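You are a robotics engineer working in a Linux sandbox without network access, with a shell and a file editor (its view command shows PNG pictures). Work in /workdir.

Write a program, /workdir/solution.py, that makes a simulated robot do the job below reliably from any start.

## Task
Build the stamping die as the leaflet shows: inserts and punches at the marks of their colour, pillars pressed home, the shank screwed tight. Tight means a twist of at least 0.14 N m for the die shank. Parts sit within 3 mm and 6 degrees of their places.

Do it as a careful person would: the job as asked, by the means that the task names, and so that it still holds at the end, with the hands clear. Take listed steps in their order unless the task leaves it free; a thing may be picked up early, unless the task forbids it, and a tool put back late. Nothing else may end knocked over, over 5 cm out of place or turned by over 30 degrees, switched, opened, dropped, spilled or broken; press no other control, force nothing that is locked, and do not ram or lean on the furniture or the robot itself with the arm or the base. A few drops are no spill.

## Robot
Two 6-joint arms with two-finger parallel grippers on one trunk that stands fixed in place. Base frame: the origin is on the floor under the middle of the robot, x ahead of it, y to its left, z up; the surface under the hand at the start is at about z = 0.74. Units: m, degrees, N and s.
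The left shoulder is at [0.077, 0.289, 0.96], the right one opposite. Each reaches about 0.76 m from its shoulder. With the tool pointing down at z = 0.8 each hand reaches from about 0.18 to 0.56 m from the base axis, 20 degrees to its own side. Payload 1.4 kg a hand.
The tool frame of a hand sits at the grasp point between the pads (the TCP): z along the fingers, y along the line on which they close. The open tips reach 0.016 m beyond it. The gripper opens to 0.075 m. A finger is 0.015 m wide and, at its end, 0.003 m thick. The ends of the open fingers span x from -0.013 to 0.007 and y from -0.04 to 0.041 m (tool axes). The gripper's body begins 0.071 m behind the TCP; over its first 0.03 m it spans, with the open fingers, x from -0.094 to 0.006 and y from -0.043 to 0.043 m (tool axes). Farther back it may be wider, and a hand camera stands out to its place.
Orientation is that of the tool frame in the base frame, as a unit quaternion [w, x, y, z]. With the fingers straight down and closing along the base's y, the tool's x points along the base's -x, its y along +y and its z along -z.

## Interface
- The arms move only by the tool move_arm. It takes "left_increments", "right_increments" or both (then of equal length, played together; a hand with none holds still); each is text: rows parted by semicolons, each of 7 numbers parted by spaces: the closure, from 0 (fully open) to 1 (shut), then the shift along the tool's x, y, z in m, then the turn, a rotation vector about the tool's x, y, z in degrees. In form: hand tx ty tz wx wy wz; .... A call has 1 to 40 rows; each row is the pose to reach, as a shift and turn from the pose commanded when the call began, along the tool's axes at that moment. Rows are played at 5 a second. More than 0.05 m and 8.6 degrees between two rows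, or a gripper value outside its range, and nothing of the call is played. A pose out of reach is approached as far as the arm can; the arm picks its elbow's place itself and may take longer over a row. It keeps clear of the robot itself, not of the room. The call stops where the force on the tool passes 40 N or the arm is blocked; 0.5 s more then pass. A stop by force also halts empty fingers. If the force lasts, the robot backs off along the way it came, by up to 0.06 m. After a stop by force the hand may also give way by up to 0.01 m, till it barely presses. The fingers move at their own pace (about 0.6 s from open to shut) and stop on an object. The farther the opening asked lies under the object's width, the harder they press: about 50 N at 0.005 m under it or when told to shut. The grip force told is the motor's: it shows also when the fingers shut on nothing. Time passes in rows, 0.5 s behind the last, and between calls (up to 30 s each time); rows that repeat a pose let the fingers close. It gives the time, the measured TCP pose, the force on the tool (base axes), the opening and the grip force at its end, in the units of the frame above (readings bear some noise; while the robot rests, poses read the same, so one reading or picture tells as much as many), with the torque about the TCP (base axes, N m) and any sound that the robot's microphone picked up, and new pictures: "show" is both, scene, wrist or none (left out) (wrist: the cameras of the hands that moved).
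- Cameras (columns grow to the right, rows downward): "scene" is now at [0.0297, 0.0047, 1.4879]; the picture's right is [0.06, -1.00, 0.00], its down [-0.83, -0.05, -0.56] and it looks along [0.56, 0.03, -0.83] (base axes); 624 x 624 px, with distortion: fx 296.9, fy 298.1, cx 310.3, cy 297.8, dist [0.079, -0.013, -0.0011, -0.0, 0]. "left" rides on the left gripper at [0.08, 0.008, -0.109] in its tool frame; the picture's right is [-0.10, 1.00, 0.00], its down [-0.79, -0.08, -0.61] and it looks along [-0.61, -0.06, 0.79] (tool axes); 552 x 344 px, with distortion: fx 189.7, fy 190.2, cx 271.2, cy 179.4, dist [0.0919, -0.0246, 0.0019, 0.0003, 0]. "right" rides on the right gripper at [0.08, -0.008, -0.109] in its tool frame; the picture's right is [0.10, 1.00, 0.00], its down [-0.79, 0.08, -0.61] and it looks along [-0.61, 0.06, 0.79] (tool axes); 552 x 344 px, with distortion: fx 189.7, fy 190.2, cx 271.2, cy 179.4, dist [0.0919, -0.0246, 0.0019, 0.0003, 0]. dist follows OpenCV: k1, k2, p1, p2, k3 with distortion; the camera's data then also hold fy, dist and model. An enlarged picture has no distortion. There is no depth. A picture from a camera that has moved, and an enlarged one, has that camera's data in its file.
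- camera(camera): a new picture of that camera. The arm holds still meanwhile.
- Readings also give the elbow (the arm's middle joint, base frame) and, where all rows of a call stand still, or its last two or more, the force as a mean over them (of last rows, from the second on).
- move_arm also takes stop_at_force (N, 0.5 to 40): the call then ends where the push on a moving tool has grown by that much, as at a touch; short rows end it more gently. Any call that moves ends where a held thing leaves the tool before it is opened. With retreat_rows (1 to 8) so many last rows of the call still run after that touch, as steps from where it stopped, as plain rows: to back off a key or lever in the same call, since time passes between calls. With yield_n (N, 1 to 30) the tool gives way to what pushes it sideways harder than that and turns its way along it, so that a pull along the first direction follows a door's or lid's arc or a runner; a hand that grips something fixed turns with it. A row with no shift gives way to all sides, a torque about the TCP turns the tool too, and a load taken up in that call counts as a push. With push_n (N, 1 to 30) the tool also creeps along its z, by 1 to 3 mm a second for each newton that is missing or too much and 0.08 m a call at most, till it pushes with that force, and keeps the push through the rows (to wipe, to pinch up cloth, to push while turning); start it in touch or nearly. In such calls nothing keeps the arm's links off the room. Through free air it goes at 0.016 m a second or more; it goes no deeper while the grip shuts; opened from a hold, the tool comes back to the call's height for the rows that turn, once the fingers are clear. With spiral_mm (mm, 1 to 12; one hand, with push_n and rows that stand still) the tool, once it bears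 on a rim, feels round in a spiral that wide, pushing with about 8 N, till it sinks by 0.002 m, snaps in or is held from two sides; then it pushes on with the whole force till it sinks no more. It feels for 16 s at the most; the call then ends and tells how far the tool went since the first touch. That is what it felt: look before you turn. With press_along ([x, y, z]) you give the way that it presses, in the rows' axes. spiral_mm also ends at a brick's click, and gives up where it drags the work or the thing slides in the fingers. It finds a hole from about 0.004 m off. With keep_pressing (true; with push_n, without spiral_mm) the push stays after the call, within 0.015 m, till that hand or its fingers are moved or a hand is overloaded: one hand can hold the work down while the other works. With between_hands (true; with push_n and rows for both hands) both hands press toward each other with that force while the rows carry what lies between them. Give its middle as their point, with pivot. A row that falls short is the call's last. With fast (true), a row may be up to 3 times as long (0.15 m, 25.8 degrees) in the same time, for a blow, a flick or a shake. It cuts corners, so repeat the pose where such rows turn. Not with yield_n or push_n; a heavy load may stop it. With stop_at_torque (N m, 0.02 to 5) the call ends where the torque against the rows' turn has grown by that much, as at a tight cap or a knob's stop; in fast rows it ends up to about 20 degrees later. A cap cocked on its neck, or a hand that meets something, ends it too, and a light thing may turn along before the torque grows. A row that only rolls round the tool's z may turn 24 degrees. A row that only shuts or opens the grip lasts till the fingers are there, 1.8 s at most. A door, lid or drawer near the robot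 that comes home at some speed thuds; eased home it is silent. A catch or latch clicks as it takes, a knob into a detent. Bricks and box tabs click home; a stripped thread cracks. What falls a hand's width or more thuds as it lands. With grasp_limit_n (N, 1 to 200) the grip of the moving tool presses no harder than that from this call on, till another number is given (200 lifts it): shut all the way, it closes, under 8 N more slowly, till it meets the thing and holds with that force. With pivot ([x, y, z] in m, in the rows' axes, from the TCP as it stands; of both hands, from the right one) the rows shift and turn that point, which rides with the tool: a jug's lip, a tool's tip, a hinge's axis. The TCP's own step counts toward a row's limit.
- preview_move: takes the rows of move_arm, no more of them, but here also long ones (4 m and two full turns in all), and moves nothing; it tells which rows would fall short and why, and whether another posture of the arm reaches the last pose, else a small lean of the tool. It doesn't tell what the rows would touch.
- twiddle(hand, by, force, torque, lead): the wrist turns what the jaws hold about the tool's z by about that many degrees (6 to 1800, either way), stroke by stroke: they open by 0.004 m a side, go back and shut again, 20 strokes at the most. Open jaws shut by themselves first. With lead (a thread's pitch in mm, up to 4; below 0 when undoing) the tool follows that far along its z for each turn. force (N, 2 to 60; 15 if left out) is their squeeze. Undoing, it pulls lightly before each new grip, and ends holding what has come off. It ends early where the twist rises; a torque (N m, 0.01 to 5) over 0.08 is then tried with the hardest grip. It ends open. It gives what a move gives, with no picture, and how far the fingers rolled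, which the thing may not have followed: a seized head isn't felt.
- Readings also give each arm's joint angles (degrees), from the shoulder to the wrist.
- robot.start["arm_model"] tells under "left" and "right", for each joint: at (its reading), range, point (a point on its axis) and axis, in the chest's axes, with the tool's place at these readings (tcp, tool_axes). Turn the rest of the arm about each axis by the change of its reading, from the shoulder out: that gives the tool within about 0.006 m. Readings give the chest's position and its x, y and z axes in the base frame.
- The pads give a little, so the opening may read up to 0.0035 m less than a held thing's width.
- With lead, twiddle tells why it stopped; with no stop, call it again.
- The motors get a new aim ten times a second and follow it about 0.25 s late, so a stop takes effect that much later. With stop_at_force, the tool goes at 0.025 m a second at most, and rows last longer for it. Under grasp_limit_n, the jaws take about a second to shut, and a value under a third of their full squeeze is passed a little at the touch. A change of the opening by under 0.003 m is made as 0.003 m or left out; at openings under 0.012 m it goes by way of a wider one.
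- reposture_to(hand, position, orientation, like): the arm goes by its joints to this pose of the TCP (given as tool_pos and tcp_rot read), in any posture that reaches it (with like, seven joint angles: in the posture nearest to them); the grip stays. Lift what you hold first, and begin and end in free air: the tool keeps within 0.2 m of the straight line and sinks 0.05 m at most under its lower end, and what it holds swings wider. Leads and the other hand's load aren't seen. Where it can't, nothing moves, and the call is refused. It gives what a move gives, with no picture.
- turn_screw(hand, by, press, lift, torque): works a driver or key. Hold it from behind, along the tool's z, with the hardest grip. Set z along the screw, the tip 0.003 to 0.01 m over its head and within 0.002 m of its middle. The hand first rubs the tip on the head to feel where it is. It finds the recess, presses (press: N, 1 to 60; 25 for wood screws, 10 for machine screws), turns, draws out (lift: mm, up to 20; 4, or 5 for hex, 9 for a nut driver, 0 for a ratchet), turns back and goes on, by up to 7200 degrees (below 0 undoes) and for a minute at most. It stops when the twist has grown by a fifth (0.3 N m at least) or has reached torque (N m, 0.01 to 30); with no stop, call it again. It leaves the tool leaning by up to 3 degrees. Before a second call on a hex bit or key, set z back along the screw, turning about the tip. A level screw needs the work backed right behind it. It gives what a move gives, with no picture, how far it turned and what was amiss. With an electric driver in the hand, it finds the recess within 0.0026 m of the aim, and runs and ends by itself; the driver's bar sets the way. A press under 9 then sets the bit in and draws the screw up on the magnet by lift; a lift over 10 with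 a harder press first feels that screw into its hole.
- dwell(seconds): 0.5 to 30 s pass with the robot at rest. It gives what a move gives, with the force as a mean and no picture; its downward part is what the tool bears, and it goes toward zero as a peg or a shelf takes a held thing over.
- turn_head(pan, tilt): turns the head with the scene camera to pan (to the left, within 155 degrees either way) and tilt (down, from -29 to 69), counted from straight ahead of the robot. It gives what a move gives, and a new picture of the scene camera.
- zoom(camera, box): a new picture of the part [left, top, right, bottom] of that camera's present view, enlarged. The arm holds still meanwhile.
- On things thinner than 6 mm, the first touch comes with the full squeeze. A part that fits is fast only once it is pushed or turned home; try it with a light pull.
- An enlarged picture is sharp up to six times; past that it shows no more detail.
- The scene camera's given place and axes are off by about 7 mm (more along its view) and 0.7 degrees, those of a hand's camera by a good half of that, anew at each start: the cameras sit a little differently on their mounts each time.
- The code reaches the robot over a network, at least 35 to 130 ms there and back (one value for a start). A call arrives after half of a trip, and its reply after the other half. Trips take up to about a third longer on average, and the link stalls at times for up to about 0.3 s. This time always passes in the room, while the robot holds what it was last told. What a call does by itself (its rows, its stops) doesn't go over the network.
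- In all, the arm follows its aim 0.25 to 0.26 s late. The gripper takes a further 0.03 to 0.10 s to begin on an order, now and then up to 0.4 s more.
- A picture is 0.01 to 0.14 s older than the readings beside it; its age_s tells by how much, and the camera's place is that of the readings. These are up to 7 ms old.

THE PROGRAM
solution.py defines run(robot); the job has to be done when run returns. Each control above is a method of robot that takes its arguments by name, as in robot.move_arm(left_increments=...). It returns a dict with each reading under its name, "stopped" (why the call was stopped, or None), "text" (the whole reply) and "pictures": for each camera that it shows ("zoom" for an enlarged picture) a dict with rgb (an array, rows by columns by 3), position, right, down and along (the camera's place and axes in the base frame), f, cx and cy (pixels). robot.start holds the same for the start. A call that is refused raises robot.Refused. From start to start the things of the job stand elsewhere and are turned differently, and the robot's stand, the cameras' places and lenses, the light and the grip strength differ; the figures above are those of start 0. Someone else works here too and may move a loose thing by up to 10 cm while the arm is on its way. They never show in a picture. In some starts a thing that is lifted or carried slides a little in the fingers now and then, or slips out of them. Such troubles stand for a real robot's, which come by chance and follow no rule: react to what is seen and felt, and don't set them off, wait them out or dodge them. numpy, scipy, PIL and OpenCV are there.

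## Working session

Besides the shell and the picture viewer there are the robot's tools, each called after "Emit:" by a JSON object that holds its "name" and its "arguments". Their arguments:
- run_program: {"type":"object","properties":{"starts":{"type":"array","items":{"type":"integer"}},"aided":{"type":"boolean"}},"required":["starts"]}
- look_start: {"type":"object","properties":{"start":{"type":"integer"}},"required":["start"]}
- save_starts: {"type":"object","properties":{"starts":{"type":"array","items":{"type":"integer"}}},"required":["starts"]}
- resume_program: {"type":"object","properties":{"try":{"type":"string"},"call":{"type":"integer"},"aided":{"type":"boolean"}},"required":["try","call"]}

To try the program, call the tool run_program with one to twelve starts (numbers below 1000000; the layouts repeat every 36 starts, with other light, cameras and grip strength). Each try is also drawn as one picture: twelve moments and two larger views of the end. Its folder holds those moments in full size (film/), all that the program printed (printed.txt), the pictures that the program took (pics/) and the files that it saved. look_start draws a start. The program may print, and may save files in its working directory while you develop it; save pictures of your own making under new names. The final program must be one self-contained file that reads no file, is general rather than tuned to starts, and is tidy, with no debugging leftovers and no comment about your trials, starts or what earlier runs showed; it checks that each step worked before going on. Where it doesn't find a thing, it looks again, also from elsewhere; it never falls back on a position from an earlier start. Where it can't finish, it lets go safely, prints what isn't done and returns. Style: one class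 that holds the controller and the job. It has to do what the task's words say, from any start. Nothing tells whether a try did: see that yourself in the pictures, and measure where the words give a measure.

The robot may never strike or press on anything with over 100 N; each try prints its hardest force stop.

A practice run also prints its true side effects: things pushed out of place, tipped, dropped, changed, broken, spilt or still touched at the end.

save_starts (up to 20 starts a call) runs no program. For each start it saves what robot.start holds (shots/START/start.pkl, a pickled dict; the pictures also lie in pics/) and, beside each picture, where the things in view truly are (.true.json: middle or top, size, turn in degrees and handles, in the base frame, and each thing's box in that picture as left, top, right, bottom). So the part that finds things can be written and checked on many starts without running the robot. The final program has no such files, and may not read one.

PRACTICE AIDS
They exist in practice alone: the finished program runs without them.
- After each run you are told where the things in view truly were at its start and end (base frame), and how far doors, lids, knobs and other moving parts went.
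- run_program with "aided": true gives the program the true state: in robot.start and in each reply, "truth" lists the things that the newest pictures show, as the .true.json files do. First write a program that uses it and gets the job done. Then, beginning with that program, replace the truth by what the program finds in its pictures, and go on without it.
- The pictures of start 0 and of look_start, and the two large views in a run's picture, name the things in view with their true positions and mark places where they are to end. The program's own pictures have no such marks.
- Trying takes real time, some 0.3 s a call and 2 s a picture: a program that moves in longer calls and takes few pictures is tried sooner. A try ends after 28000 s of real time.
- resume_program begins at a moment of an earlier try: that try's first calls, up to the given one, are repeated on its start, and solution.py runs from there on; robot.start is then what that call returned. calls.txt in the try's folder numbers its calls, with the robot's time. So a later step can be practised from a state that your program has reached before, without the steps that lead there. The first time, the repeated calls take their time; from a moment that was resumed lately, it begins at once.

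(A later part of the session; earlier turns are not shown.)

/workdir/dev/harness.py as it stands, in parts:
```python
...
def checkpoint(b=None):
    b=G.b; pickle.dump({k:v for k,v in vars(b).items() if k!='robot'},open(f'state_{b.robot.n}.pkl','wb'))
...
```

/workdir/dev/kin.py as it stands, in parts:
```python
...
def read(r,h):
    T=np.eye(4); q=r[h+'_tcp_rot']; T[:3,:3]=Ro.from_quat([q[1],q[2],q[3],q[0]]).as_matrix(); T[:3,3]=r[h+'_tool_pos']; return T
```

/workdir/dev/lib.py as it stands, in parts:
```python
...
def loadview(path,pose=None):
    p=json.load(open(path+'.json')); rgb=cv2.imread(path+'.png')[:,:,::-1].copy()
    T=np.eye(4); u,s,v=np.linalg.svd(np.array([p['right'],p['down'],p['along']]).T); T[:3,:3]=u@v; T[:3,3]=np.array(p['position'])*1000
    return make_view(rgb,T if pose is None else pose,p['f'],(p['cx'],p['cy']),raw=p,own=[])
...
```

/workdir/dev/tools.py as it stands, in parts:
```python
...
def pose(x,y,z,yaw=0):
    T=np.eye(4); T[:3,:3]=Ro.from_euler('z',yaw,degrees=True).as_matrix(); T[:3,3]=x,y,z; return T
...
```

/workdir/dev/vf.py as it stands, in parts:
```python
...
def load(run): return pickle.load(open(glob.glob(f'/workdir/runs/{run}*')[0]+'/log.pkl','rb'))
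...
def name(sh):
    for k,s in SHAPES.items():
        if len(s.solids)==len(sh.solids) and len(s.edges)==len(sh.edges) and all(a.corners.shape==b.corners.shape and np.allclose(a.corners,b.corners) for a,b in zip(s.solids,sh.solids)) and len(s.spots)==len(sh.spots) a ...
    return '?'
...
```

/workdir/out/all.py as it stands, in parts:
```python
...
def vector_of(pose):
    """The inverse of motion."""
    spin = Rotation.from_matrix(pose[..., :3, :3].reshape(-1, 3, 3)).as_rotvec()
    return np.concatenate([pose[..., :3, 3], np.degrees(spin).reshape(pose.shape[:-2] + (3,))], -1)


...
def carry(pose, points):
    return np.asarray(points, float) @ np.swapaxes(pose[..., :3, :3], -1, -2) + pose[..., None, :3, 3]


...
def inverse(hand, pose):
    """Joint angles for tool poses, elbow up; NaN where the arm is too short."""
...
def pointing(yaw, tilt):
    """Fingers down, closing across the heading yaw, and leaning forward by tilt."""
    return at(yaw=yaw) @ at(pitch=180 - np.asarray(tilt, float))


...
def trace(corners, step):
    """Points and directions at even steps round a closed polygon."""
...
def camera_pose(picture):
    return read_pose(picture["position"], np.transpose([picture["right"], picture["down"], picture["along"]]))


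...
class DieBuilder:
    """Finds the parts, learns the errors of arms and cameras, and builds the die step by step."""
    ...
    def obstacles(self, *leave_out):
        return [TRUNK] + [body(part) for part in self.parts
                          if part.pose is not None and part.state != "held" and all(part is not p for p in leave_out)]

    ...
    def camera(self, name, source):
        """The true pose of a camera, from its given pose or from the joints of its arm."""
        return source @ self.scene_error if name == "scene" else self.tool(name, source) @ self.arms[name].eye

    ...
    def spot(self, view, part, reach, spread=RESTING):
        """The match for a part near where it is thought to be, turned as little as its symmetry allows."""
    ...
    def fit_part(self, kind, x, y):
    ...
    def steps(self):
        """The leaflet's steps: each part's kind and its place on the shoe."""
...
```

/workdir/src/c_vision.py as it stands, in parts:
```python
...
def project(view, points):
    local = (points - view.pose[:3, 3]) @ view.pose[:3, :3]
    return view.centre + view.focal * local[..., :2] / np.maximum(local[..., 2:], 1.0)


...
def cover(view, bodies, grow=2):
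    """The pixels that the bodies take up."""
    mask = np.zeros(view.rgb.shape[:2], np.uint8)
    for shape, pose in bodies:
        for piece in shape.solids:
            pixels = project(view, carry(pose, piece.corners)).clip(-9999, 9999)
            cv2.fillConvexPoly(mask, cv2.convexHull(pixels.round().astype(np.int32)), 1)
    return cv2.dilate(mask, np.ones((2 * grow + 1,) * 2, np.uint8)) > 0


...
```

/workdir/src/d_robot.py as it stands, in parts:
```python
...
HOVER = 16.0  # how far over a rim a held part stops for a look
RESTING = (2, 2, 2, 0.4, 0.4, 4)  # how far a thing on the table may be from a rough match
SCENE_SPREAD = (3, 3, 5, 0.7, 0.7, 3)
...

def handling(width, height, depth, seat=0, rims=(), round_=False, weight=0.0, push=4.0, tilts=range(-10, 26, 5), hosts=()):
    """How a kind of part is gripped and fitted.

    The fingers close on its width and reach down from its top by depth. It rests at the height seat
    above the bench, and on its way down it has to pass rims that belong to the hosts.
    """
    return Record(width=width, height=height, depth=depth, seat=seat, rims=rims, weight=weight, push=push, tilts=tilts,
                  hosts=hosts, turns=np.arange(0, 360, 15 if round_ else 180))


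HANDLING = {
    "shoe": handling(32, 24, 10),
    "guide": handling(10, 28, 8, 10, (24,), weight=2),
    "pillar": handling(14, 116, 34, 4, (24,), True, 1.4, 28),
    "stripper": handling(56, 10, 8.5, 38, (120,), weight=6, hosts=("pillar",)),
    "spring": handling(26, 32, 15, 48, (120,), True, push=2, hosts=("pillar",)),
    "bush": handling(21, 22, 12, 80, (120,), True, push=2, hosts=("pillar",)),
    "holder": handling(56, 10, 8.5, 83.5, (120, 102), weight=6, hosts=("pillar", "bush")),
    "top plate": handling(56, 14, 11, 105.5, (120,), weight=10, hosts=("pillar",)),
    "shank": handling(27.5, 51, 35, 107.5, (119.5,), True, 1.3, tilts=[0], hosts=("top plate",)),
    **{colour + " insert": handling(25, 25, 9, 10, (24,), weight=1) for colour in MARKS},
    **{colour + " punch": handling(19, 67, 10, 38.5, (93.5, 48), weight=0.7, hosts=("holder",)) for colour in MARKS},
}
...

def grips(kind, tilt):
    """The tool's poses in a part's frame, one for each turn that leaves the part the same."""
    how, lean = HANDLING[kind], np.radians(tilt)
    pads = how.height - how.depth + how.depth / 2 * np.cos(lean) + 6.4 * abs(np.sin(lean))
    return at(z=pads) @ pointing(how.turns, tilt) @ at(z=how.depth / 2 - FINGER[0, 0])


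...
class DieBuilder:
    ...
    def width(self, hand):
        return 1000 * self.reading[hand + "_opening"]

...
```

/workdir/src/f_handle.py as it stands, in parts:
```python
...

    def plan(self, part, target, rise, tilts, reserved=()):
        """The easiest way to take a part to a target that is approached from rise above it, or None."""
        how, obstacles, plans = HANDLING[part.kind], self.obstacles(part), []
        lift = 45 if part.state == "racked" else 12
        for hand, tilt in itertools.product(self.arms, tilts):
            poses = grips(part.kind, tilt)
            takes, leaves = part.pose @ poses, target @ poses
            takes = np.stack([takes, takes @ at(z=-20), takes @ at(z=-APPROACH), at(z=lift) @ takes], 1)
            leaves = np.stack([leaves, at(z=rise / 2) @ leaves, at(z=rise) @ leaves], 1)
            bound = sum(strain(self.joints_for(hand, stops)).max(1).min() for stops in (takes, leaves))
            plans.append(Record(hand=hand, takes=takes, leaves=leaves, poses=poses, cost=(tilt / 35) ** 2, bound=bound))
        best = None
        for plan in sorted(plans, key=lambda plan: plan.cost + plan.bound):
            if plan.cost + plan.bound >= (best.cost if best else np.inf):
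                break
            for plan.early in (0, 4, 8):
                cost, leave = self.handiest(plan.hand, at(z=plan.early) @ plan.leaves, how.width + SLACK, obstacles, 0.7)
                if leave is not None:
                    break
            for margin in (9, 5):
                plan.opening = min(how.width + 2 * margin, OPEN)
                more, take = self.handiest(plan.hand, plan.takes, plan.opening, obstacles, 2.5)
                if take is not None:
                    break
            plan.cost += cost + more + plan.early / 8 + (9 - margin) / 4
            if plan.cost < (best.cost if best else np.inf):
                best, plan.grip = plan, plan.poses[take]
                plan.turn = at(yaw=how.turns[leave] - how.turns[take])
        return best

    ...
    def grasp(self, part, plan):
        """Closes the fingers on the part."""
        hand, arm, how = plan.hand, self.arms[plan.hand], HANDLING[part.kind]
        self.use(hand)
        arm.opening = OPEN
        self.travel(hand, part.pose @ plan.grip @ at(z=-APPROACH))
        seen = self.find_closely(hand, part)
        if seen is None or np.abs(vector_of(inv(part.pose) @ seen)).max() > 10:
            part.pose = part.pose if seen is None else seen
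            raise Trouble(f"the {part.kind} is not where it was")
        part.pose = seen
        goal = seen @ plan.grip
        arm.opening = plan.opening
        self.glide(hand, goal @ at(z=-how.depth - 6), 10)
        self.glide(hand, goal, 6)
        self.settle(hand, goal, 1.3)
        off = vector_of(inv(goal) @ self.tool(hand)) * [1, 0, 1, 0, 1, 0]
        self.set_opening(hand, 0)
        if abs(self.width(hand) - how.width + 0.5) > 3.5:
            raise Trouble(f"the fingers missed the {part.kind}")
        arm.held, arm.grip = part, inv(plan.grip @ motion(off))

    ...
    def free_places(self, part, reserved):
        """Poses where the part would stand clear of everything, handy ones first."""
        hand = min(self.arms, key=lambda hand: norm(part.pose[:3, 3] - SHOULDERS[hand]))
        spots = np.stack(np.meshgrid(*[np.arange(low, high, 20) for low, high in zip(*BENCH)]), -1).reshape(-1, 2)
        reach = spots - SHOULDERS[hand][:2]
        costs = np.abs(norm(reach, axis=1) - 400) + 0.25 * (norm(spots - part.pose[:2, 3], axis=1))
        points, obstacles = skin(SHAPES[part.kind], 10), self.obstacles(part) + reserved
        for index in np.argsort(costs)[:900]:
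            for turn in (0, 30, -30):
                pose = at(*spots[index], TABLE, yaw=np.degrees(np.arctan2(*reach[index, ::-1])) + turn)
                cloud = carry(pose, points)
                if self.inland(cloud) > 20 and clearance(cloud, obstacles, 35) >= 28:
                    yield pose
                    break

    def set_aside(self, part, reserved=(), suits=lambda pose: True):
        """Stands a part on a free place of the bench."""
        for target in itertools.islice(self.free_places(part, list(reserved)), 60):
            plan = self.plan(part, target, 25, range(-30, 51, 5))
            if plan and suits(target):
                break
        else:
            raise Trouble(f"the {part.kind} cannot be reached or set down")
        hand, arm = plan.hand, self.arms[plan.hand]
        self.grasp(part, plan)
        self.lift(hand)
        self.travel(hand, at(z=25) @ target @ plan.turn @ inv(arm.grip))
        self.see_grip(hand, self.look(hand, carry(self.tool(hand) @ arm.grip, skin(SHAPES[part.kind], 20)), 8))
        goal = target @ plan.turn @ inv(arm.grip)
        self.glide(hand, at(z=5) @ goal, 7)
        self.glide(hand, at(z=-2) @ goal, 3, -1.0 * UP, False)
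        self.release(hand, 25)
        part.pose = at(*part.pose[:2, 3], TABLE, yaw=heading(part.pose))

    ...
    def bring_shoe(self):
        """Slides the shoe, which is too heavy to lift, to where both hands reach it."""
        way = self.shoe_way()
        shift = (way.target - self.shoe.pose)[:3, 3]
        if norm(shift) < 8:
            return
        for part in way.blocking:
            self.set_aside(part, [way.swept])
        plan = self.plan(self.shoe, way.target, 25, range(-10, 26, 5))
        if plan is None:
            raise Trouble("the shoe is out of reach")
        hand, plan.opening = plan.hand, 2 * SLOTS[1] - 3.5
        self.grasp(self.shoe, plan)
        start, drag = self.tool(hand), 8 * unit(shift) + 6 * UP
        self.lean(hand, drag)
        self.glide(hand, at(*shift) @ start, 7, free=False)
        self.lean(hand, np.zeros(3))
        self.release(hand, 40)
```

Emit:
{"name": "run_program", "arguments": {"starts": [0]}}

```text
start 0: the program ran to its end; ended at 142 s after 51 calls; force stops 0; side effects: none; picture: runs/014_start0/film.png
truly, at the start (base frame, m): die shoe middle [0.366, 0.093, 0.752], turned -148.0 degrees; strip guide middle [0.702, 0.436, 0.754], turned 39.0 degrees; die spring middle [0.634, -0.172, 0.756], turned -119.0 degrees; bronze bush middle [0.427, -0.047, 0.751], turned 161.0 degrees; strip guide middle [0.591, 0.126, 0.754], turned 46.0 degrees; die spring middle [0.408, -0.101, 0.756], turned 20.0 degrees; bronze bush middle [0.653, -0.251, 0.751], turned -141.0 degrees; pilot insert middle [0.343, -0.253, 0.752], turned 129.0 degrees; pilot punch middle [0.54, -0.282, 0.778], turned -90.0 degrees; slot insert middle [0.582, -0.015, 0.752], turned 54.0 degrees; slot punch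 middle [0.54, -0.199, 0.779], turned -90.0 degrees; form insert middle [0.407, -0.179, 0.752], turned 7.0 degrees; form punch middle [0.54, -0.324, 0.778], turned -90.0 degrees; parting insert middle [0.352, -0.135, 0.752], turned -119.0 degrees; parting punch middle [0.54, -0.24, 0.778], turned -90.0 degrees; stripper plate middle [0.302, 0.34, 0.745], turned -85.0 degrees
truly, at the end (base frame, m): die shoe middle [0.339, 0.002, 0.752], turned -148.0 degrees; strip guide middle [0.702, 0.436, 0.754], turned 39.0 degrees; die spring middle [0.634, -0.172, 0.756], turned -119.0 degrees; bronze bush middle [0.427, -0.047, 0.751], turned 161.0 degrees; strip guide middle [0.591, 0.126, 0.754], turned 46.0 degrees; die spring middle [0.408, -0.101, 0.756], turned 20.0 degrees; bronze bush middle [0.653, -0.251, 0.751], turned -141.0 degrees; pilot insert middle [0.343, -0.253, 0.752], turned 129.0 degrees; pilot punch middle [0.54, -0.282, 0.778], turned -90.0 degrees; slot insert middle [0.582, -0.015, 0.752], turned 54.0 degrees; slot punch middle [0.54, -0.199, 0.779], turned -90.0 degrees; form insert middle [0.407, -0.179, 0.752], turned 7.0 degrees; form punch middle [0.54, -0.324, 0.778], turned -90.0 degrees; parting insert middle [0.352, -0.135, 0.752], turned -119.0 degrees; parting punch middle [0.54, -0.24, 0.778], turned -90.0 degrees; stripper plate middle [0.302, 0.34, 0.745], turned -85.0 degrees
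[38 t106 f156] {'red': -39, 'yellow': -13, 'blue': 13, 'grey': 39} [('leaflet', [698.0, 156.0, 1.0]), ('rack', [543.0, -241.0, -90.0]), ('shoe', [366.0, 94.0, -148.0]), ('stripper', [300.0, 342.0, 96.0]), ('top plate', [594.0, 276.0, 73.0]), ('holder', [406.0, 288.0, 84.0]), ('guide', [592.0, 127.0, 46.0]), ('guide', [700.0, 438.0, 39.0]), ('spring', [410.0, -102.0, -38.0]), ('spring', [637.0, -173.0, 1.0]), ('bush', [428.0, -47.0, -23.0]), ('bush', [657.0, -252.0, -9.0]), ('red insert', [344.0, -255.0, -50.0]), ('yellow insert', [583.0, -14.0, 55.0]), ('blue insert', [409.0, -181.0, 8.0]), ('grey insert', [353.0, -136.0, 61.0]), ('pillar', [542.0, -115.0, -90.0]), ('pillar', [542.0, -157.0, -90.0]), ('red punch', [543.0, -283.0, -90.0]), ('yellow punch', [543.0, -199.0, -90.0]), ('blue punch', [543.0, -325.0, -90.0]), ('grey punch', [543.0, -241.0, -90.0]), ('shank', [543.0, -367.0, -90.0])]
[51 t142 f159] real 79 cpu 31
```

```bash
cd /workdir && cat runs/014_start0/trace.txt; ls runs/014_start0
```

```text
[38 t106 f156] shoe_way [366.  94.] [340.  10.] 1.12 []
[38 t106 f156] plan shoe right cost 0.09 tilt 10 open 50 early 0
[42 t128 f159] find_closely shoe [-0.3 -1.5 -0.6  0.  -0.1 -0.1] [np.float64(0.67), np.float64(0.82), np.float64(0.59)]
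[43 t130 f159] glide   [-1.1  0.6 -0.2]  44.8
[44 t131 f159] glide   [ 1.1 -0.5  0.1]  29.4
[45 t132 f159] grasp shoe w 33.1
[46 t134 f159] lean [-2.35 -7.65  6.  ] [365.2  91.2 768.9] [-0.6, 3.9, -5.2]
[47 t137 f159] glide   [-1.4 -8.7  0. ] C 28.8
[48 t138 f159] lean [0. 0. 0.] [339.5   4.7 767.6] [-1.5, 0.2, -1.4]
[50 t142 f159] glide   [ 1.3 -1.2 -0.6]  67.0
calls.txt
film
film.png
log.pkl
pics
printed.txt
solution.py
state_38.pkl
state_50.pkl
state_51.pkl
trace.txt
```

```bash
cd /workdir && sed -i 's/8 \* unit(shift) + 6 \* UP/5 * unit(shift) + 6 * UP/' src/f_handle.py && cat > dev/cfg.py <<'E'
STATE='014_start0/state_51.pkl'
def main(b):
    for s in b.steps()[:4]:
        b.fit_part(*s); checkpoint()
E
```

```text
(no output)
```

Emit:
{"name": "resume_program", "arguments": {"try": "014_start0", "call": 51}}

```text
start 0: the program ran to its end; ended at 169 s after 19 calls; force stops 0; side effects: none; picture: runs/015_start0/film.png
truly, at the start (base frame, m): die shoe middle [0.366, 0.093, 0.752], turned -148.0 degrees; strip guide middle [0.702, 0.436, 0.754], turned 39.0 degrees; die spring middle [0.634, -0.172, 0.756], turned -119.0 degrees; bronze bush middle [0.427, -0.047, 0.751], turned 161.0 degrees; strip guide middle [0.591, 0.126, 0.754], turned 46.0 degrees; die spring middle [0.408, -0.101, 0.756], turned 20.0 degrees; bronze bush middle [0.653, -0.251, 0.751], turned -141.0 degrees; pilot insert middle [0.343, -0.253, 0.752], turned 129.0 degrees; pilot punch middle [0.54, -0.282, 0.778], turned -90.0 degrees; slot insert middle [0.582, -0.015, 0.752], turned 54.0 degrees; slot punch middle [0.54, -0.199, 0.779], turned -90.0 degrees; form insert middle [0.407, -0.179, 0.752], turned 7.0 degrees; form punch middle [0.54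, -0.324, 0.778], turned -90.0 degrees; parting insert middle [0.352, -0.135, 0.752], turned -119.0 degrees; parting punch middle [0.54, -0.24, 0.778], turned -90.0 degrees; stripper plate middle [0.302, 0.34, 0.745], turned -85.0 degrees
truly, at the end (base frame, m): die shoe middle [0.339, 0.002, 0.752], turned -148.0 degrees; strip guide middle [0.702, 0.436, 0.754], turned 39.0 degrees; die spring middle [0.634, -0.172, 0.756], turned -119.0 degrees; bronze bush middle [0.427, -0.047, 0.751], turned 161.0 degrees; strip guide middle [0.591, 0.126, 0.754], turned 46.0 degrees; die spring middle [0.408, -0.101, 0.756], turned 20.0 degrees; pilot insert middle [0.372, 0.023, 0.76], turned -149.0 degrees; pilot punch middle [0.54, -0.282, 0.778], turned -90.0 degrees; slot insert middle [0.582, -0.015, 0.752], turned 54.0 degrees; slot punch middle [0.54, -0.199, 0.779], turned -90.0 degrees; form insert middle [0.407, -0.179, 0.752], turned 7.0 degrees; form punch middle [0.54, -0.324, 0.778], turned -90.0 degrees; parting insert middle [0.352, -0.135, 0.752], turned -119.0 degrees; parting punch middle [0.54, -0.24, 0.778], turned -90.0 degrees; stripper plate middle [0.302, 0.34, 0.745], turned -85.0 degrees; punch plate middle [0.407, 0.287, 0.745], turned -97.0 degrees
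Traceback (most recent call last):
  File "/workdir/dev/harness.py", line 60, in run
    try: cfg['main'](b)
         ~~~~~~~~~~~^^^
  File "<string>", line 4, in main
  File "/workdir/out/all.py", line 1298, in fit_part
    self.set_aside(part, suits=lambda pose: self.plan(Part(kind, pose), self.shoe.pose @ seat, rise, how.tilts))
    ~~~~~~~~~~~~~~^^^^^^^^^^^^^^^^^^^^^^^^^^^^^^^^^^^^^^^^^^^^^^^^^^^^^^^^^^^^^^^^^^^^^^^^^^^^^^^^^^^^^^^^^^^^^^
  File "/workdir/dev/harness.py", line 38, in g
    try: r=f(self,*a,**k)
           ~^^^^^^^^^^^^^
  File "/workdir/out/all.py", line 1154, in set_aside
    raise Trouble(f"the {part.kind} cannot be reached or set down")
lib.Trouble: the yellow insert cannot be reached or set down
[70 t169 f7] real 25 cpu 13
```

```bash
cd /workdir && cat runs/015_start0/trace.txt; ls runs/015_start0
```

```text
[51 t142 f0] plan red insert right cost 0.33 tilt 0 open 43 early 0
[53 t147 f3] find_closely red insert [-0.9 -1.2 -0.4 -0.   0.1 -0.6] [np.float64(0.9), np.float64(0.9), np.float64(0.91)]
[54 t149 f3] glide   [ 0.3  0.2 -0.3]  45.3
[55 t150 f3] glide   [-0.4 -0.1 -0.1]  30.5
[56 t151 f3] grasp red insert w 24.2
[57 t152 f3] glide   [0.3 0.  0.3]  42.0
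[60 t159 f4] see_grip [ 0.8 -0.7  0.8  0.   0.1 -0. ] s0.89
[60 t159 f5] see_die [ 4.1 -0.3  1.8 -0.2  0.3  0.3] s0.88
[61 t160 f5] glide   [-0.3 -0.1 -0.6]  62.3
[62 t161 f5] glide   [-0.6  0.3 -0.3]  57.6
[63 t162 f5] glide   [ 0.1 -0.4  0.7] C 48.7
[63 t162 f5] enter True
[64 t164 f5] glide   [ 1.3 -0.3  1.2] C 42.2
[65 t164 f5] lean [-0. -0. -4.] [371.6  24.2 779.4] [0.5, 1.1, 3.8]
[66 t165 f5] lean [0. 0. 0.] [372.   24.4 780.5] [1.9, 3.1, 1.8]
[68 t168 f5] glide   [ 1.  -1.1 -0.8]  69.7
[70 t169 f6] see_die [-0.7  2.2  0.2  0.   0.1 -0.3] s0.87
[70 t169 f7] inspect red insert -1.75 [ 0.   0.2 -1.8 -0.   0.1 -0.1] s0.81
[70 t169 f7] !! set_aside the yellow insert cannot be reached or set down
calls.txt
film
film.png
log.pkl
pics
printed.txt
solution.py
state_70.pkl
trace.txt
```

```bash
cd /workdir && python3 - <<'E'
s=open('src/d_robot.py').read()
s=s.replace('''def grips(kind, tilt):
    """The tool's poses in a part's frame, one for each turn that leaves the part the same."""''','''def grips(kind, tilt, skew=0):
    """The tool's poses in a part's frame, one for each turn that leaves the part the same."""''')
s=s.replace("pointing(how.turns, tilt)","pointing(how.turns + skew, tilt)")
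s=s.replace("handling(25, 25, 9, 10, (24,), weight=1)","handling(25, 25, 8, 8, (24,), weight=1, skews=(0, 90))")
s=s.replace("handling(10, 28, 8, 10, (24,), weight=2)","handling(10, 28, 8, 8, (24,), weight=2)")
s=s.replace("tilts=range(-10, 26, 5), hosts=()):","tilts=range(-10, 26, 5), hosts=(),\n             skews=(0,)):")
s=s.replace("hosts=hosts, turns","hosts=hosts, skews=skews, turns")
s=s.replace("8.5, 38, (120,)","8.5, 36, (120,)").replace("15, 48, (120,)","15, 46, (120,)").replace("12, 80, (120,)","12, 78, (120,)").replace("8.5, 83.5, (120, 102)","8.5, 81.5, (120, 100)").replace("11, 105.5,","11, 103.5,").replace("107.5, (119.5,)","105.5, (117.5,)").replace("38.5, (93.5, 48)","36.5, (91.5, 46)")
open('src/d_robot.py','w').write(s)
s=open('src/f_handle.py').read()
s=s.replace("def plan(self, part, target, rise, tilts, reserved=()):","def plan(self, part, target, rise, tilts, skews=(0,)):")
s=s.replace('''        for hand, tilt in itertools.product(self.arms, tilts):
            poses = grips(part.kind, tilt)
''','''        for hand, tilt, skew in itertools.product(self.arms, tilts, skews):
            poses = grips(part.kind, tilt, skew)
''')
s=s.replace("plan = self.plan(part, target, 25, range(-30, 51, 5))","plan = self.plan(part, target, 25, range(-30, 51, 5), HANDLING[part.kind].skews)")
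s=s.replace("abs(self.width(hand) - how.width + 0.5) > 3.5","not -5.5 < self.width(hand) - how.width < 3")
s=s.replace("for turn in (0, 30, -30):","for turn in (0, 45, -45):")
open('src/f_handle.py','w').write(s)
E
cat > dev/cfg.py <<'E'
STATE='015_start0/state_70.pkl'
def main(b):
    p=[p for p in b.parts if p.state=='fitted'][0]; p.pose=p.pose@at(z=-2)
    for s in b.steps()[1:8]:
        b.fit_part(*s); checkpoint()
E
```

```text
(no output)
```

Emit:
{"name": "resume_program", "arguments": {"try": "015_start0", "call": 70}}

```text
start 0: the program ran to its end; ended at 190 s after 5 calls; force stops 0; side effects: none; picture: runs/016_start0/film.png
truly, at the start (base frame, m): die shoe middle [0.366, 0.093, 0.752], turned -148.0 degrees; strip guide middle [0.702, 0.436, 0.754], turned 39.0 degrees; die spring middle [0.634, -0.172, 0.756], turned -119.0 degrees; bronze bush middle [0.427, -0.047, 0.751], turned 161.0 degrees; strip guide middle [0.591, 0.126, 0.754], turned 46.0 degrees; die spring middle [0.408, -0.101, 0.756], turned 20.0 degrees; bronze bush middle [0.653, -0.251, 0.751], turned -141.0 degrees; pilot insert middle [0.343, -0.253, 0.752], turned 129.0 degrees; pilot punch middle [0.54, -0.282, 0.778], turned -90.0 degrees; slot insert middle [0.582, -0.015, 0.752], turned 54.0 degrees; slot punch middle [0.54, -0.199, 0.779], turned -90.0 degrees; form insert middle [0.407, -0.179, 0.752], turned 7.0 degrees; form punch middle [0.54, -0.324, 0.778], turned -90.0 degrees; parting insert middle [0.352, -0.135, 0.752], turned -119.0 degrees; parting punch middle [0.54, -0.24, 0.778], turned -90.0 degrees; stripper plate middle [0.302, 0.34, 0.745], turned -85.0 degrees
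truly, at the end (base frame, m): die shoe middle [0.339, 0.002, 0.752], turned -148.0 degrees; strip guide middle [0.702, 0.436, 0.754], turned 39.0 degrees; die spring middle [0.634, -0.172, 0.756], turned -119.0 degrees; bronze bush middle [0.427, -0.047, 0.751], turned 161.0 degrees; strip guide middle [0.591, 0.126, 0.754], turned 46.0 degrees; die spring middle [0.408, -0.101, 0.756], turned 20.0 degrees; bronze bush middle [0.653, -0.251, 0.751], turned -141.0 degrees; pilot insert middle [0.372, 0.023, 0.76], turned -149.0 degrees; pilot punch middle [0.54, -0.282, 0.778], turned -90.0 degrees; slot insert middle [0.582, -0.015, 0.752], turned 54.0 degrees; slot punch middle [0.54, -0.199, 0.779], turned -90.0 degrees; form insert middle [0.407, -0.179, 0.752], turned 7.0 degrees; form punch middle [0.54, -0.324, 0.778], turned -90.0 degrees; parting insert middle [0.352, -0.135, 0.752], turned -119.0 degrees; parting punch middle [0.54, -0.24, 0.778], turned -90.0 degrees; stripper plate middle [0.302, 0.34, 0.745], turned -85.0 degrees
Traceback (most recent call last):
  File "/workdir/dev/harness.py", line 60, in run
    try: cfg['main'](b)
         ~~~~~~~~~~~^^^
  File "<string>", line 5, in main
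  File "/workdir/out/all.py", line 1299, in fit_part
    self.set_aside(part, suits=lambda pose: self.plan(Part(kind, pose), self.shoe.pose @ seat, rise, how.tilts))
    ~~~~~~~~~~~~~~^^^^^^^^^^^^^^^^^^^^^^^^^^^^^^^^^^^^^^^^^^^^^^^^^^^^^^^^^^^^^^^^^^^^^^^^^^^^^^^^^^^^^^^^^^^^^^
  File "/workdir/dev/harness.py", line 38, in g
    try: r=f(self,*a,**k)
           ~^^^^^^^^^^^^^
  File "/workdir/out/all.py", line 1157, in set_aside
    self.grasp(part, plan)
    ~~~~~~~~~~^^^^^^^^^^^^
  File "/workdir/dev/harness.py", line 38, in g
    try: r=f(self,*a,**k)
           ~^^^^^^^^^^^^^
  File "/workdir/out/all.py", line 1090, in grasp
    raise Trouble(f"the {part.kind} is not where it was")
lib.Trouble: the yellow insert is not where it was
[75 t190 f0] real 7 cpu 1
```

```bash
cd /workdir && cat runs/016_start0/trace.txt | grep -v "glide .*\]  "; ls runs/016_start0
```

```text
[70 t169 f0] plan yellow insert left cost 3.08 tilt 45 open 43 early 0
[70 t169 f0] plan yellow insert right cost 0.7 tilt 10 open 43 early 0
[75 t190 f0] find_closely yellow insert None []
[75 t190 f0] !! grasp the yellow insert is not where it was
calls.txt
film
film.png
log.pkl
pics
printed.txt
solution.py
state_75.pkl
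trace.txt
```

```bash
cd /workdir && cat runs/016_start0/calls.txt | tail -6; ls runs/016_start0/pics; cat dev/cfg.py
```

```text
70 169.4 s zoom
71 175.4 s move_arm
72 180.6 s move_arm
73 186.0 s move_arm
74 189.9 s move_arm
75 190.0 s zoom
092_zoom.json
092_zoom.png
098_zoom.json
098_zoom.png
STATE='015_start0/state_70.pkl'
def main(b):
    p=[p for p in b.parts if p.state=='fitted'][0]; p.pose=p.pose@at(z=-2)
    for s in b.steps()[1:8]:
        b.fit_part(*s); checkpoint()
```

```bash
cd /workdir && python3 dev/mont.py 2>/dev/null; cat dev/mont.py | head -20; python3 -c "
import cv2,numpy as np
a=cv2.imread('runs/016_start0/pics/098_zoom.png'); f=sorted(__import__('glob').glob('runs/016_start0/film/*'));print(f)
b=cv2.imread(f[-1]); h=600
cv2.imwrite('out/m.png',np.hstack([cv2.resize(a,(int(a.shape[1]*h/a.shape[0]),h)),cv2.resize(b,(int(b.shape[1]*h/b.shape[0]),h))]))"
```

```text
import sys,cv2,numpy as np,glob
def mont(files,cols,out,scale=1):
    ims=[cv2.imread(f) for f in files]; h=max(i.shape[0] for i in ims); w=max(i.shape[1] for i in ims)
    M=np.zeros((h*((len(ims)+cols-1)//cols),w*cols,3),np.uint8)
    for k,(i,f) in enumerate(zip(ims,files)):
        cv2.putText(i,f.split('/')[-1][:-4],(4,16),0,.5,(0,255,255),1); M[k//cols*h:k//cols*h+i.shape[0],k%cols*w:k%cols*w+i.shape[1]]=i
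    if scale!=1: M=cv2.resize(M,None,fx=scale,fy=scale,interpolation=cv2.INTER_AREA)
    cv2.imwrite(out,M)
if __name__=='__main__':
    run=sys.argv[1]; cols=int(sys.argv[2]); files=[f for n in sys.argv[3:] for f in sorted(glob.glob(f'/workdir/runs/{run}*/pics/{n.zfill(3) if n.isdigit() else n}*.png'))]
    mont(files,cols,'/workdir/out/m.png')
['runs/016_start0/film/00_142s.png', 'runs/016_start0/film/01_142s.png', 'runs/016_start0/film/02_150s.png', 'runs/016_start0/film/03_150s.png', 'runs/016_start0/film/04_159s.png', 'runs/016_start0/film/05_159s.png', 'runs/016_start0/film/06_168s.png', 'runs/016_start0/film/07_168s.png', 'runs/016_start0/film/08_181s.png', 'runs/016_start0/film/09_181s.png', 'runs/016_start0/film/10_190s.png', 'runs/016_start0/film/11_190s.png']
```

View /workdir/out/m.png

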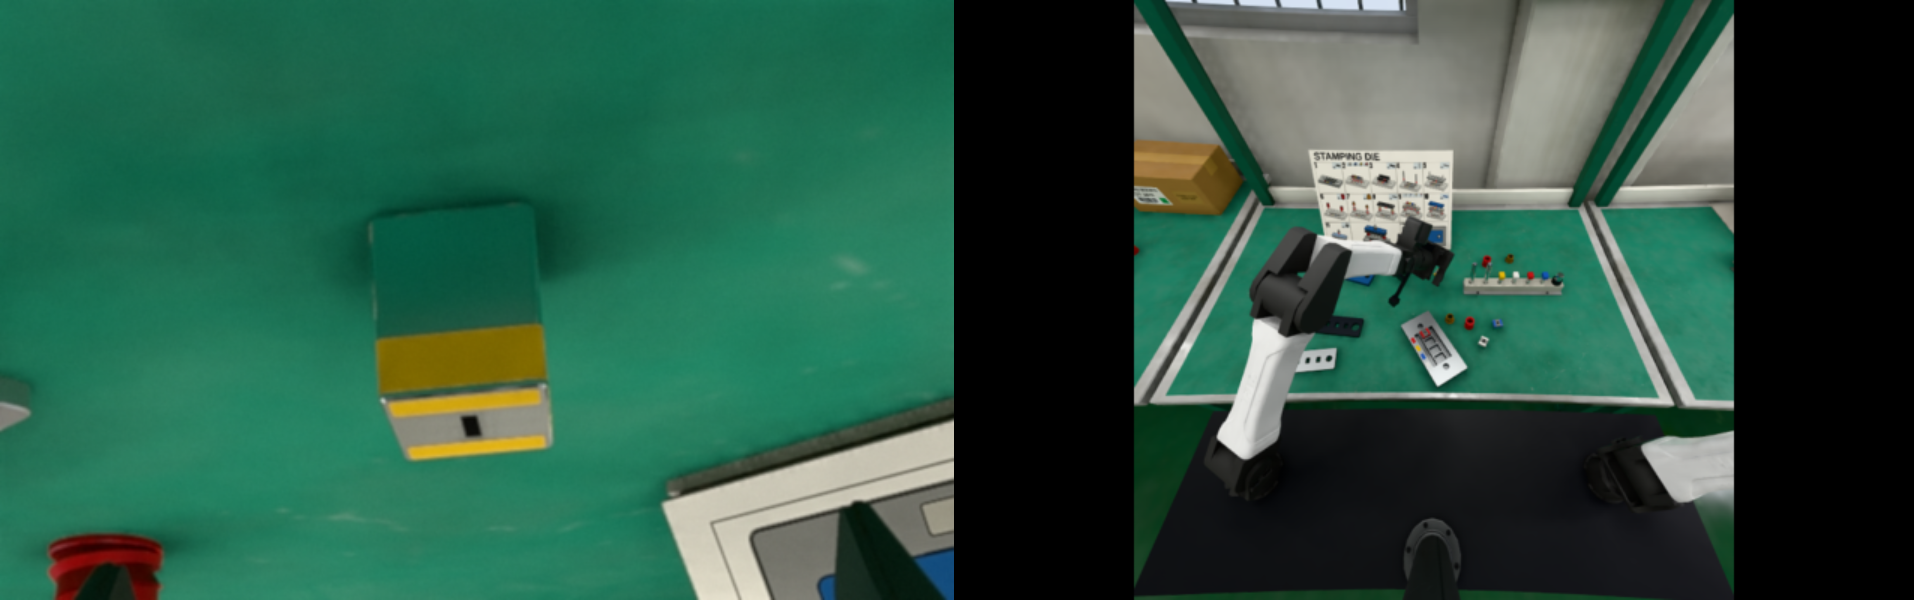

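```bash
cd /workdir/dev && cat > s4.py <<'E'
from vf import *
b=DieBuilder.__new__(DieBuilder); vars(b).update(pickle.load(open('/workdir/runs/016_start0/state_75.pkl','rb')))
v=loadview('/workdir/runs/016_start0/pics/098_zoom'); v.pose=b.camera('left',inverse('left',camera_pose(v.raw)@inv(b.arms['left'].mount)))
p=[p for p in b.parts if p.kind=='yellow insert'][0]
print([(name(o[0]),round(cover(v,[o]).mean(),2)) for o in b.obstacles(p) if cover(v,[o]).mean()>.01])
v.no=0; import lib; lib.align=harness_align=__import__('harness')._align
f=b.spot(v,p,22); print(f and (f.merit,f.support,vector_of(inv(p.pose)@f.pose)))
E
python3 s4.py; cd .. ; python3 - <<'E'
s=open('src/c_vision.py').read()
old=s[s.index("            pixels = project(view, carry(pose, piece.corners)).clip(-9999, 9999)"):s.index("    return cv2.dilate(mask")]
new='''            corners = carry(pose, piece.corners)
            depths = (corners - view.pose[:3, 3]) @ view.pose[:3, 2] - 20
            ahead, behind = corners[depths > 0], corners[depths <= 0]
            shares = depths[depths > 0][:, None] / (depths[depths > 0][:, None] - depths[depths <= 0])
            cuts = ahead[:, None] + shares[..., None] * (behind - ahead[:, None])
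            if len(ahead):
                pixels = project(view, np.vstack([ahead, cuts.reshape(-1, 3)]))
                cv2.fillConvexPoly(mask, cv2.convexHull(pixels.round().astype(np.int32)), 1)
'''
open('src/c_vision.py','w').write(s.replace(old,new))
E
cd dev; python3 s4.py
```

```text
[('?', np.float64(1.0)), ('leaflet', np.float64(0.09)), ('spring', np.float64(0.02))]
None
[('leaflet', np.float64(0.09)), ('spring', np.float64(0.02))]
(np.float64(1.781291810990791), np.float64(0.9099353563410166), array([-2.98,  2.67,  4.38, -0.43,  0.11, -0.07]))
```

```bash
cd /workdir && sed -i 's/RESTING = (2, 2, 2, 0.4, 0.4, 4)/RESTING = (3, 3, 3, 0.4, 0.4, 4)/' src/d_robot.py && cat > dev/tt <<'E'
#!/bin/bash
# trace of a run without the plain glides
d=$(ls -d /workdir/runs/$1* | head -1); grep -v "glide .*\]  " $d/trace.txt | sed 's/np.float64//g; s/  */ /g'; ls $d | grep state | tr '\n' ' '
E
chmod +x dev/tt
```

```text
(no output)
```

Emit:
{"name": "resume_program", "arguments": {"try": "015_start0", "call": 70}}

```text
start 0: the program ran to its end; ended at 358 s after 107 calls; force stops 0; side effects: none; picture: runs/017_start0/film.png
truly, at the start (base frame, m): die shoe middle [0.366, 0.093, 0.752], turned -148.0 degrees; strip guide middle [0.702, 0.436, 0.754], turned 39.0 degrees; die spring middle [0.634, -0.172, 0.756], turned -119.0 degrees; bronze bush middle [0.427, -0.047, 0.751], turned 161.0 degrees; strip guide middle [0.591, 0.126, 0.754], turned 46.0 degrees; die spring middle [0.408, -0.101, 0.756], turned 20.0 degrees; bronze bush middle [0.653, -0.251, 0.751], turned -141.0 degrees; pilot insert middle [0.343, -0.253, 0.752], turned 129.0 degrees; pilot punch middle [0.54, -0.282, 0.778], turned -90.0 degrees; slot insert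 middle [0.582, -0.015, 0.752], turned 54.0 degrees; slot punch middle [0.54, -0.199, 0.779], turned -90.0 degrees; form insert middle [0.407, -0.179, 0.752], turned 7.0 degrees; form punch middle [0.54, -0.324, 0.778], turned -90.0 degrees; parting insert middle [0.352, -0.135, 0.752], turned -119.0 degrees; parting punch middle [0.54, -0.24, 0.778], turned -90.0 degrees; stripper plate middle [0.302, 0.34, 0.745], turned -85.0 degrees
truly, at the end (base frame, m): die shoe middle [0.339, 0.002, 0.752], turned -148.0 degrees; strip guide middle [0.702, 0.436, 0.754], turned 39.0 degrees; die spring middle [0.634, -0.172, 0.756], turned -119.0 degrees; bronze bush middle [0.427, -0.047, 0.751], turned 161.0 degrees; strip guide middle [0.328, 0.022, 0.769], turned -148.0 degrees; die spring middle [0.408, -0.101, 0.756], turned 20.0 degrees; bronze bush middle [0.653, -0.251, 0.751], turned -141.0 degrees; pilot insert middle [0.372, 0.023, 0.76], turned -149.0 degrees; pilot punch middle [0.54, -0.282, 0.778], turned -90.0 degrees; slot insert middle [0.35, 0.009, 0.76], turned 31.0 degrees; slot punch middle [0.54, -0.199, 0.779], turned -90.0 degrees; form insert middle [0.328, -0.005, 0.76], turned 32.0 degrees; form punch middle [0.54, -0.324, 0.778], turned -90.0 degrees; parting insert middle [0.305, -0.018, 0.76], turned -148.0 degrees; parting punch middle [0.54, -0.24, 0.778], turned -90.0 degrees; stripper plate middle [0.302, 0.34, 0.745], turned -85.0 degrees
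Traceback (most recent call last):
  File "/workdir/dev/harness.py", line 60, in run
    try: cfg['main'](b)
         ~~~~~~~~~~~^^^
  File "<string>", line 5, in main
  File "/workdir/out/all.py", line 1305, in fit_part
    self.set_aside(part, suits=lambda pose: self.plan(Part(kind, pose), self.shoe.pose @ seat, rise, how.tilts))
    ~~~~~~~~~~~~~~^^^^^^^^^^^^^^^^^^^^^^^^^^^^^^^^^^^^^^^^^^^^^^^^^^^^^^^^^^^^^^^^^^^^^^^^^^^^^^^^^^^^^^^^^^^^^^
  File "/workdir/dev/harness.py", line 38, in g
    try: r=f(self,*a,**k)
           ~^^^^^^^^^^^^^
  File "/workdir/out/all.py", line 1163, in set_aside
    self.grasp(part, plan)
    ~~~~~~~~~~^^^^^^^^^^^^
  File "/workdir/dev/harness.py", line 38, in g
    try: r=f(self,*a,**k)
           ~^^^^^^^^^^^^^
  File "/workdir/out/all.py", line 1101, in grasp
    self.glide(hand, goal, 6)
    ~~~~~~~~~~^^^^^^^^^^^^^^^
  File "/workdir/dev/harness.py", line 38, in g
    try: r=f(self,*a,**k)
           ~^^^^^^^^^^^^^
  File "/workdir/out/all.py", line 726, in glide
    raise Trouble("a straight move leaves the arm's reach")
lib.Trouble: a straight move leaves the arm's reach
[177 t358 f40] real 89 cpu 5
```

```bash
cd /workdir && dev/tt 017
```

```text
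[70 t169 f0] plan yellow insert left cost 3.08 tilt 45 open 43 early 0
[70 t169 f0] plan yellow insert right cost 0.7 tilt 10 open 43 early 0
[75 t190 f4] find_closely yellow insert [-2.7 -0.3 3.6 -0.8 0. 0.5] [(0.93), (0.92), (0.92), (0.91)]
[79 t195 f4] grasp yellow insert w 19.9
[82 t201 f5] see_grip [ 0.6 0.7 -0.9 0.2 -0.3 -0.1] s0.94
[84 t204 f5] glide [ 1.5 -3.8 7.8] C 37.9
[86 t207 f5] plan yellow insert right cost 0.7 tilt 10 open 43 early 0
[92 t228 f9] find_closely yellow insert [-0.7 1.3 -1.2 -0.1 0.1 -0.1] [(0.9), (0.89), (0.9), (0.89)]
[96 t233 f9] grasp yellow insert w 24.2
[99 t238 f10] see_grip [ 0. -0.8 0.8 0. 0.3 -0.1] s0.85
[99 t238 f11] see_die [-2.1 -2.6 -0.7 0. 0. 0.1] s0.87
[105 t245 f11] glide [ 0.3 -0.7 2.3] C 50.4
[105 t245 f11] enter True
[106 t246 f11] glide [ 0.2 -0.6 2.4] C 41.6
[107 t247 f11] lean [-0. -0. -4.] [348.5 10.6 781.2] [1.1, 1.4, 6.2]
[108 t248 f11] lean [0. 0. 0.] [348.6 10.4 781.7] [1.2, 1.1, 1.4]
[112 t252 f12] see_die [-0.6 1.8 0.4 0.1 0. -0.2] s0.80
[112 t252 f13] inspect yellow insert 0.67 [-0.4 0.1 0.7 0. -0.2 -0.1] s0.78
[112 t252 f13] plan blue insert right cost 0.65 tilt 0 open 43 early 0
[114 t255 f16] find_closely blue insert [-2.3 0.1 -0.5 -0.1 0.1 -0.5] [(0.91), (0.91), (0.91)]
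[117 t260 f16] grasp blue insert w 24.2
[120 t264 f17] see_grip [-0.8 -0.7 0.8 -0. 0.7 0.1] s0.86
[120 t264 f18] see_die [ 2.3 -1.2 -0.5 0. -0.3 0.3] s0.79
[123 t268 f18] glide [ 1. -0.1 -2.6] C 46.6
[123 t268 f18] enter True
[124 t269 f18] glide [0.6 0.1 1.6] C 41.9
[125 t270 f18] lean [-0. -0. -4.] [328.2 -2.9 781.4] [0.6, 1.6, 3.6]
[126 t271 f18] lean [0. 0. 0.] [327.9 -2.7 781.9] [0.3, 0.2, 0.6]
[130 t274 f19] see_die [-1.2 1. 0.6 0. 0.2 -0.1] s0.79
[130 t274 f20] inspect blue insert 0.28 [ 0.2 -0.4 0.3 0.1 0.1 0. ] s0.81
[130 t274 f20] plan grey insert right cost 0.66 tilt 0 open 43 early 0
[132 t278 f24] find_closely grey insert [-0.4 -0.8 1.1 0. 0.1 -0.4] [(0.81), (0.81), (0.81), (0.81)]
[135 t282 f24] grasp grey insert w 24.2
[138 t287 f25] see_grip [-2.8 -0.8 0.7 0. 0.8 0.1] s0.90
[138 t287 f26] see_die [ 0. -2. -0.2 0.1 -0. 0.2] s0.76
[144 t293 f26] glide [-0.7 0.5 0.4] C 50.0
[144 t293 f26] enter True
[145 t294 f26] glide [-0.5 -0. 1.8] C 42.5
[146 t296 f26] lean [-0. -0. -4.] [302.2 -15.3 782. ] [1.3, 0.6, 6.3]
[147 t296 f26] lean [0. 0. 0.] [301.8 -15. 782.8] [0.5, -1.0, -0.2]
[151 t300 f27] see_die [-0.5 0.2 0.2 -0.1 -0.1 -0. ] s0.73
[151 t300 f28] inspect grey insert -0.46 [-0.3 0.2 -0.5 -0. -0.1 -0. ] s0.70
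[151 t300 f28] plan guide left cost 4.29 tilt 10 open 28 early 8
[157 t323 f32] find_closely guide [ 0.8 -0.3 1.5 0.4 0.1 0.1] [(0.86), (0.86), (0.86), (0.85)]
[161 t329 f32] grasp guide w 9.6
[165 t340 f33] see_grip [ 0.5 0.2 2.3 0.6 -1.6 0.1] s0.82
[165 t340 f34] see_die [ 4.5 3.4 1.9 -0.3 0.1 -0.2] s0.66
[169 t345 f34] glide [ 0.4 -0.5 1.2] C 57.3
[169 t345 f34] enter True
[170 t346 f34] glide [-0.1 -0.1 0.8] C 55.9
[174 t350 f35] see_die [-2.4 -0.6 0.2 -0.1 0.2 0.3] s0.64
[174 t350 f36] inspect guide 2.8 [ 0.7 0. 2.8 0. 0.2 -0. ] s0.78
[174 t350 f36] plan guide left cost 2.49 tilt 45 open 28 early 0
[174 t350 f36] plan guide left cost 1.11 tilt 0 open 28 early 8
[176 t356 f40] find_closely guide [ 9.7 -1.2 -1.1 0.1 -0. 0.9] [(0.63), (0.63), (0.63), (0.64)]
[177 t358 f40] !! glide a straight move leaves the arm's reach
state_112.pkl state_130.pkl state_151.pkl state_174.pkl state_177.pkl 
```

```bash
cd /workdir/dev && python3 vf.py 017 33 34 35r 36 36r 39 39r 27 4
```

```text
(no output)
```

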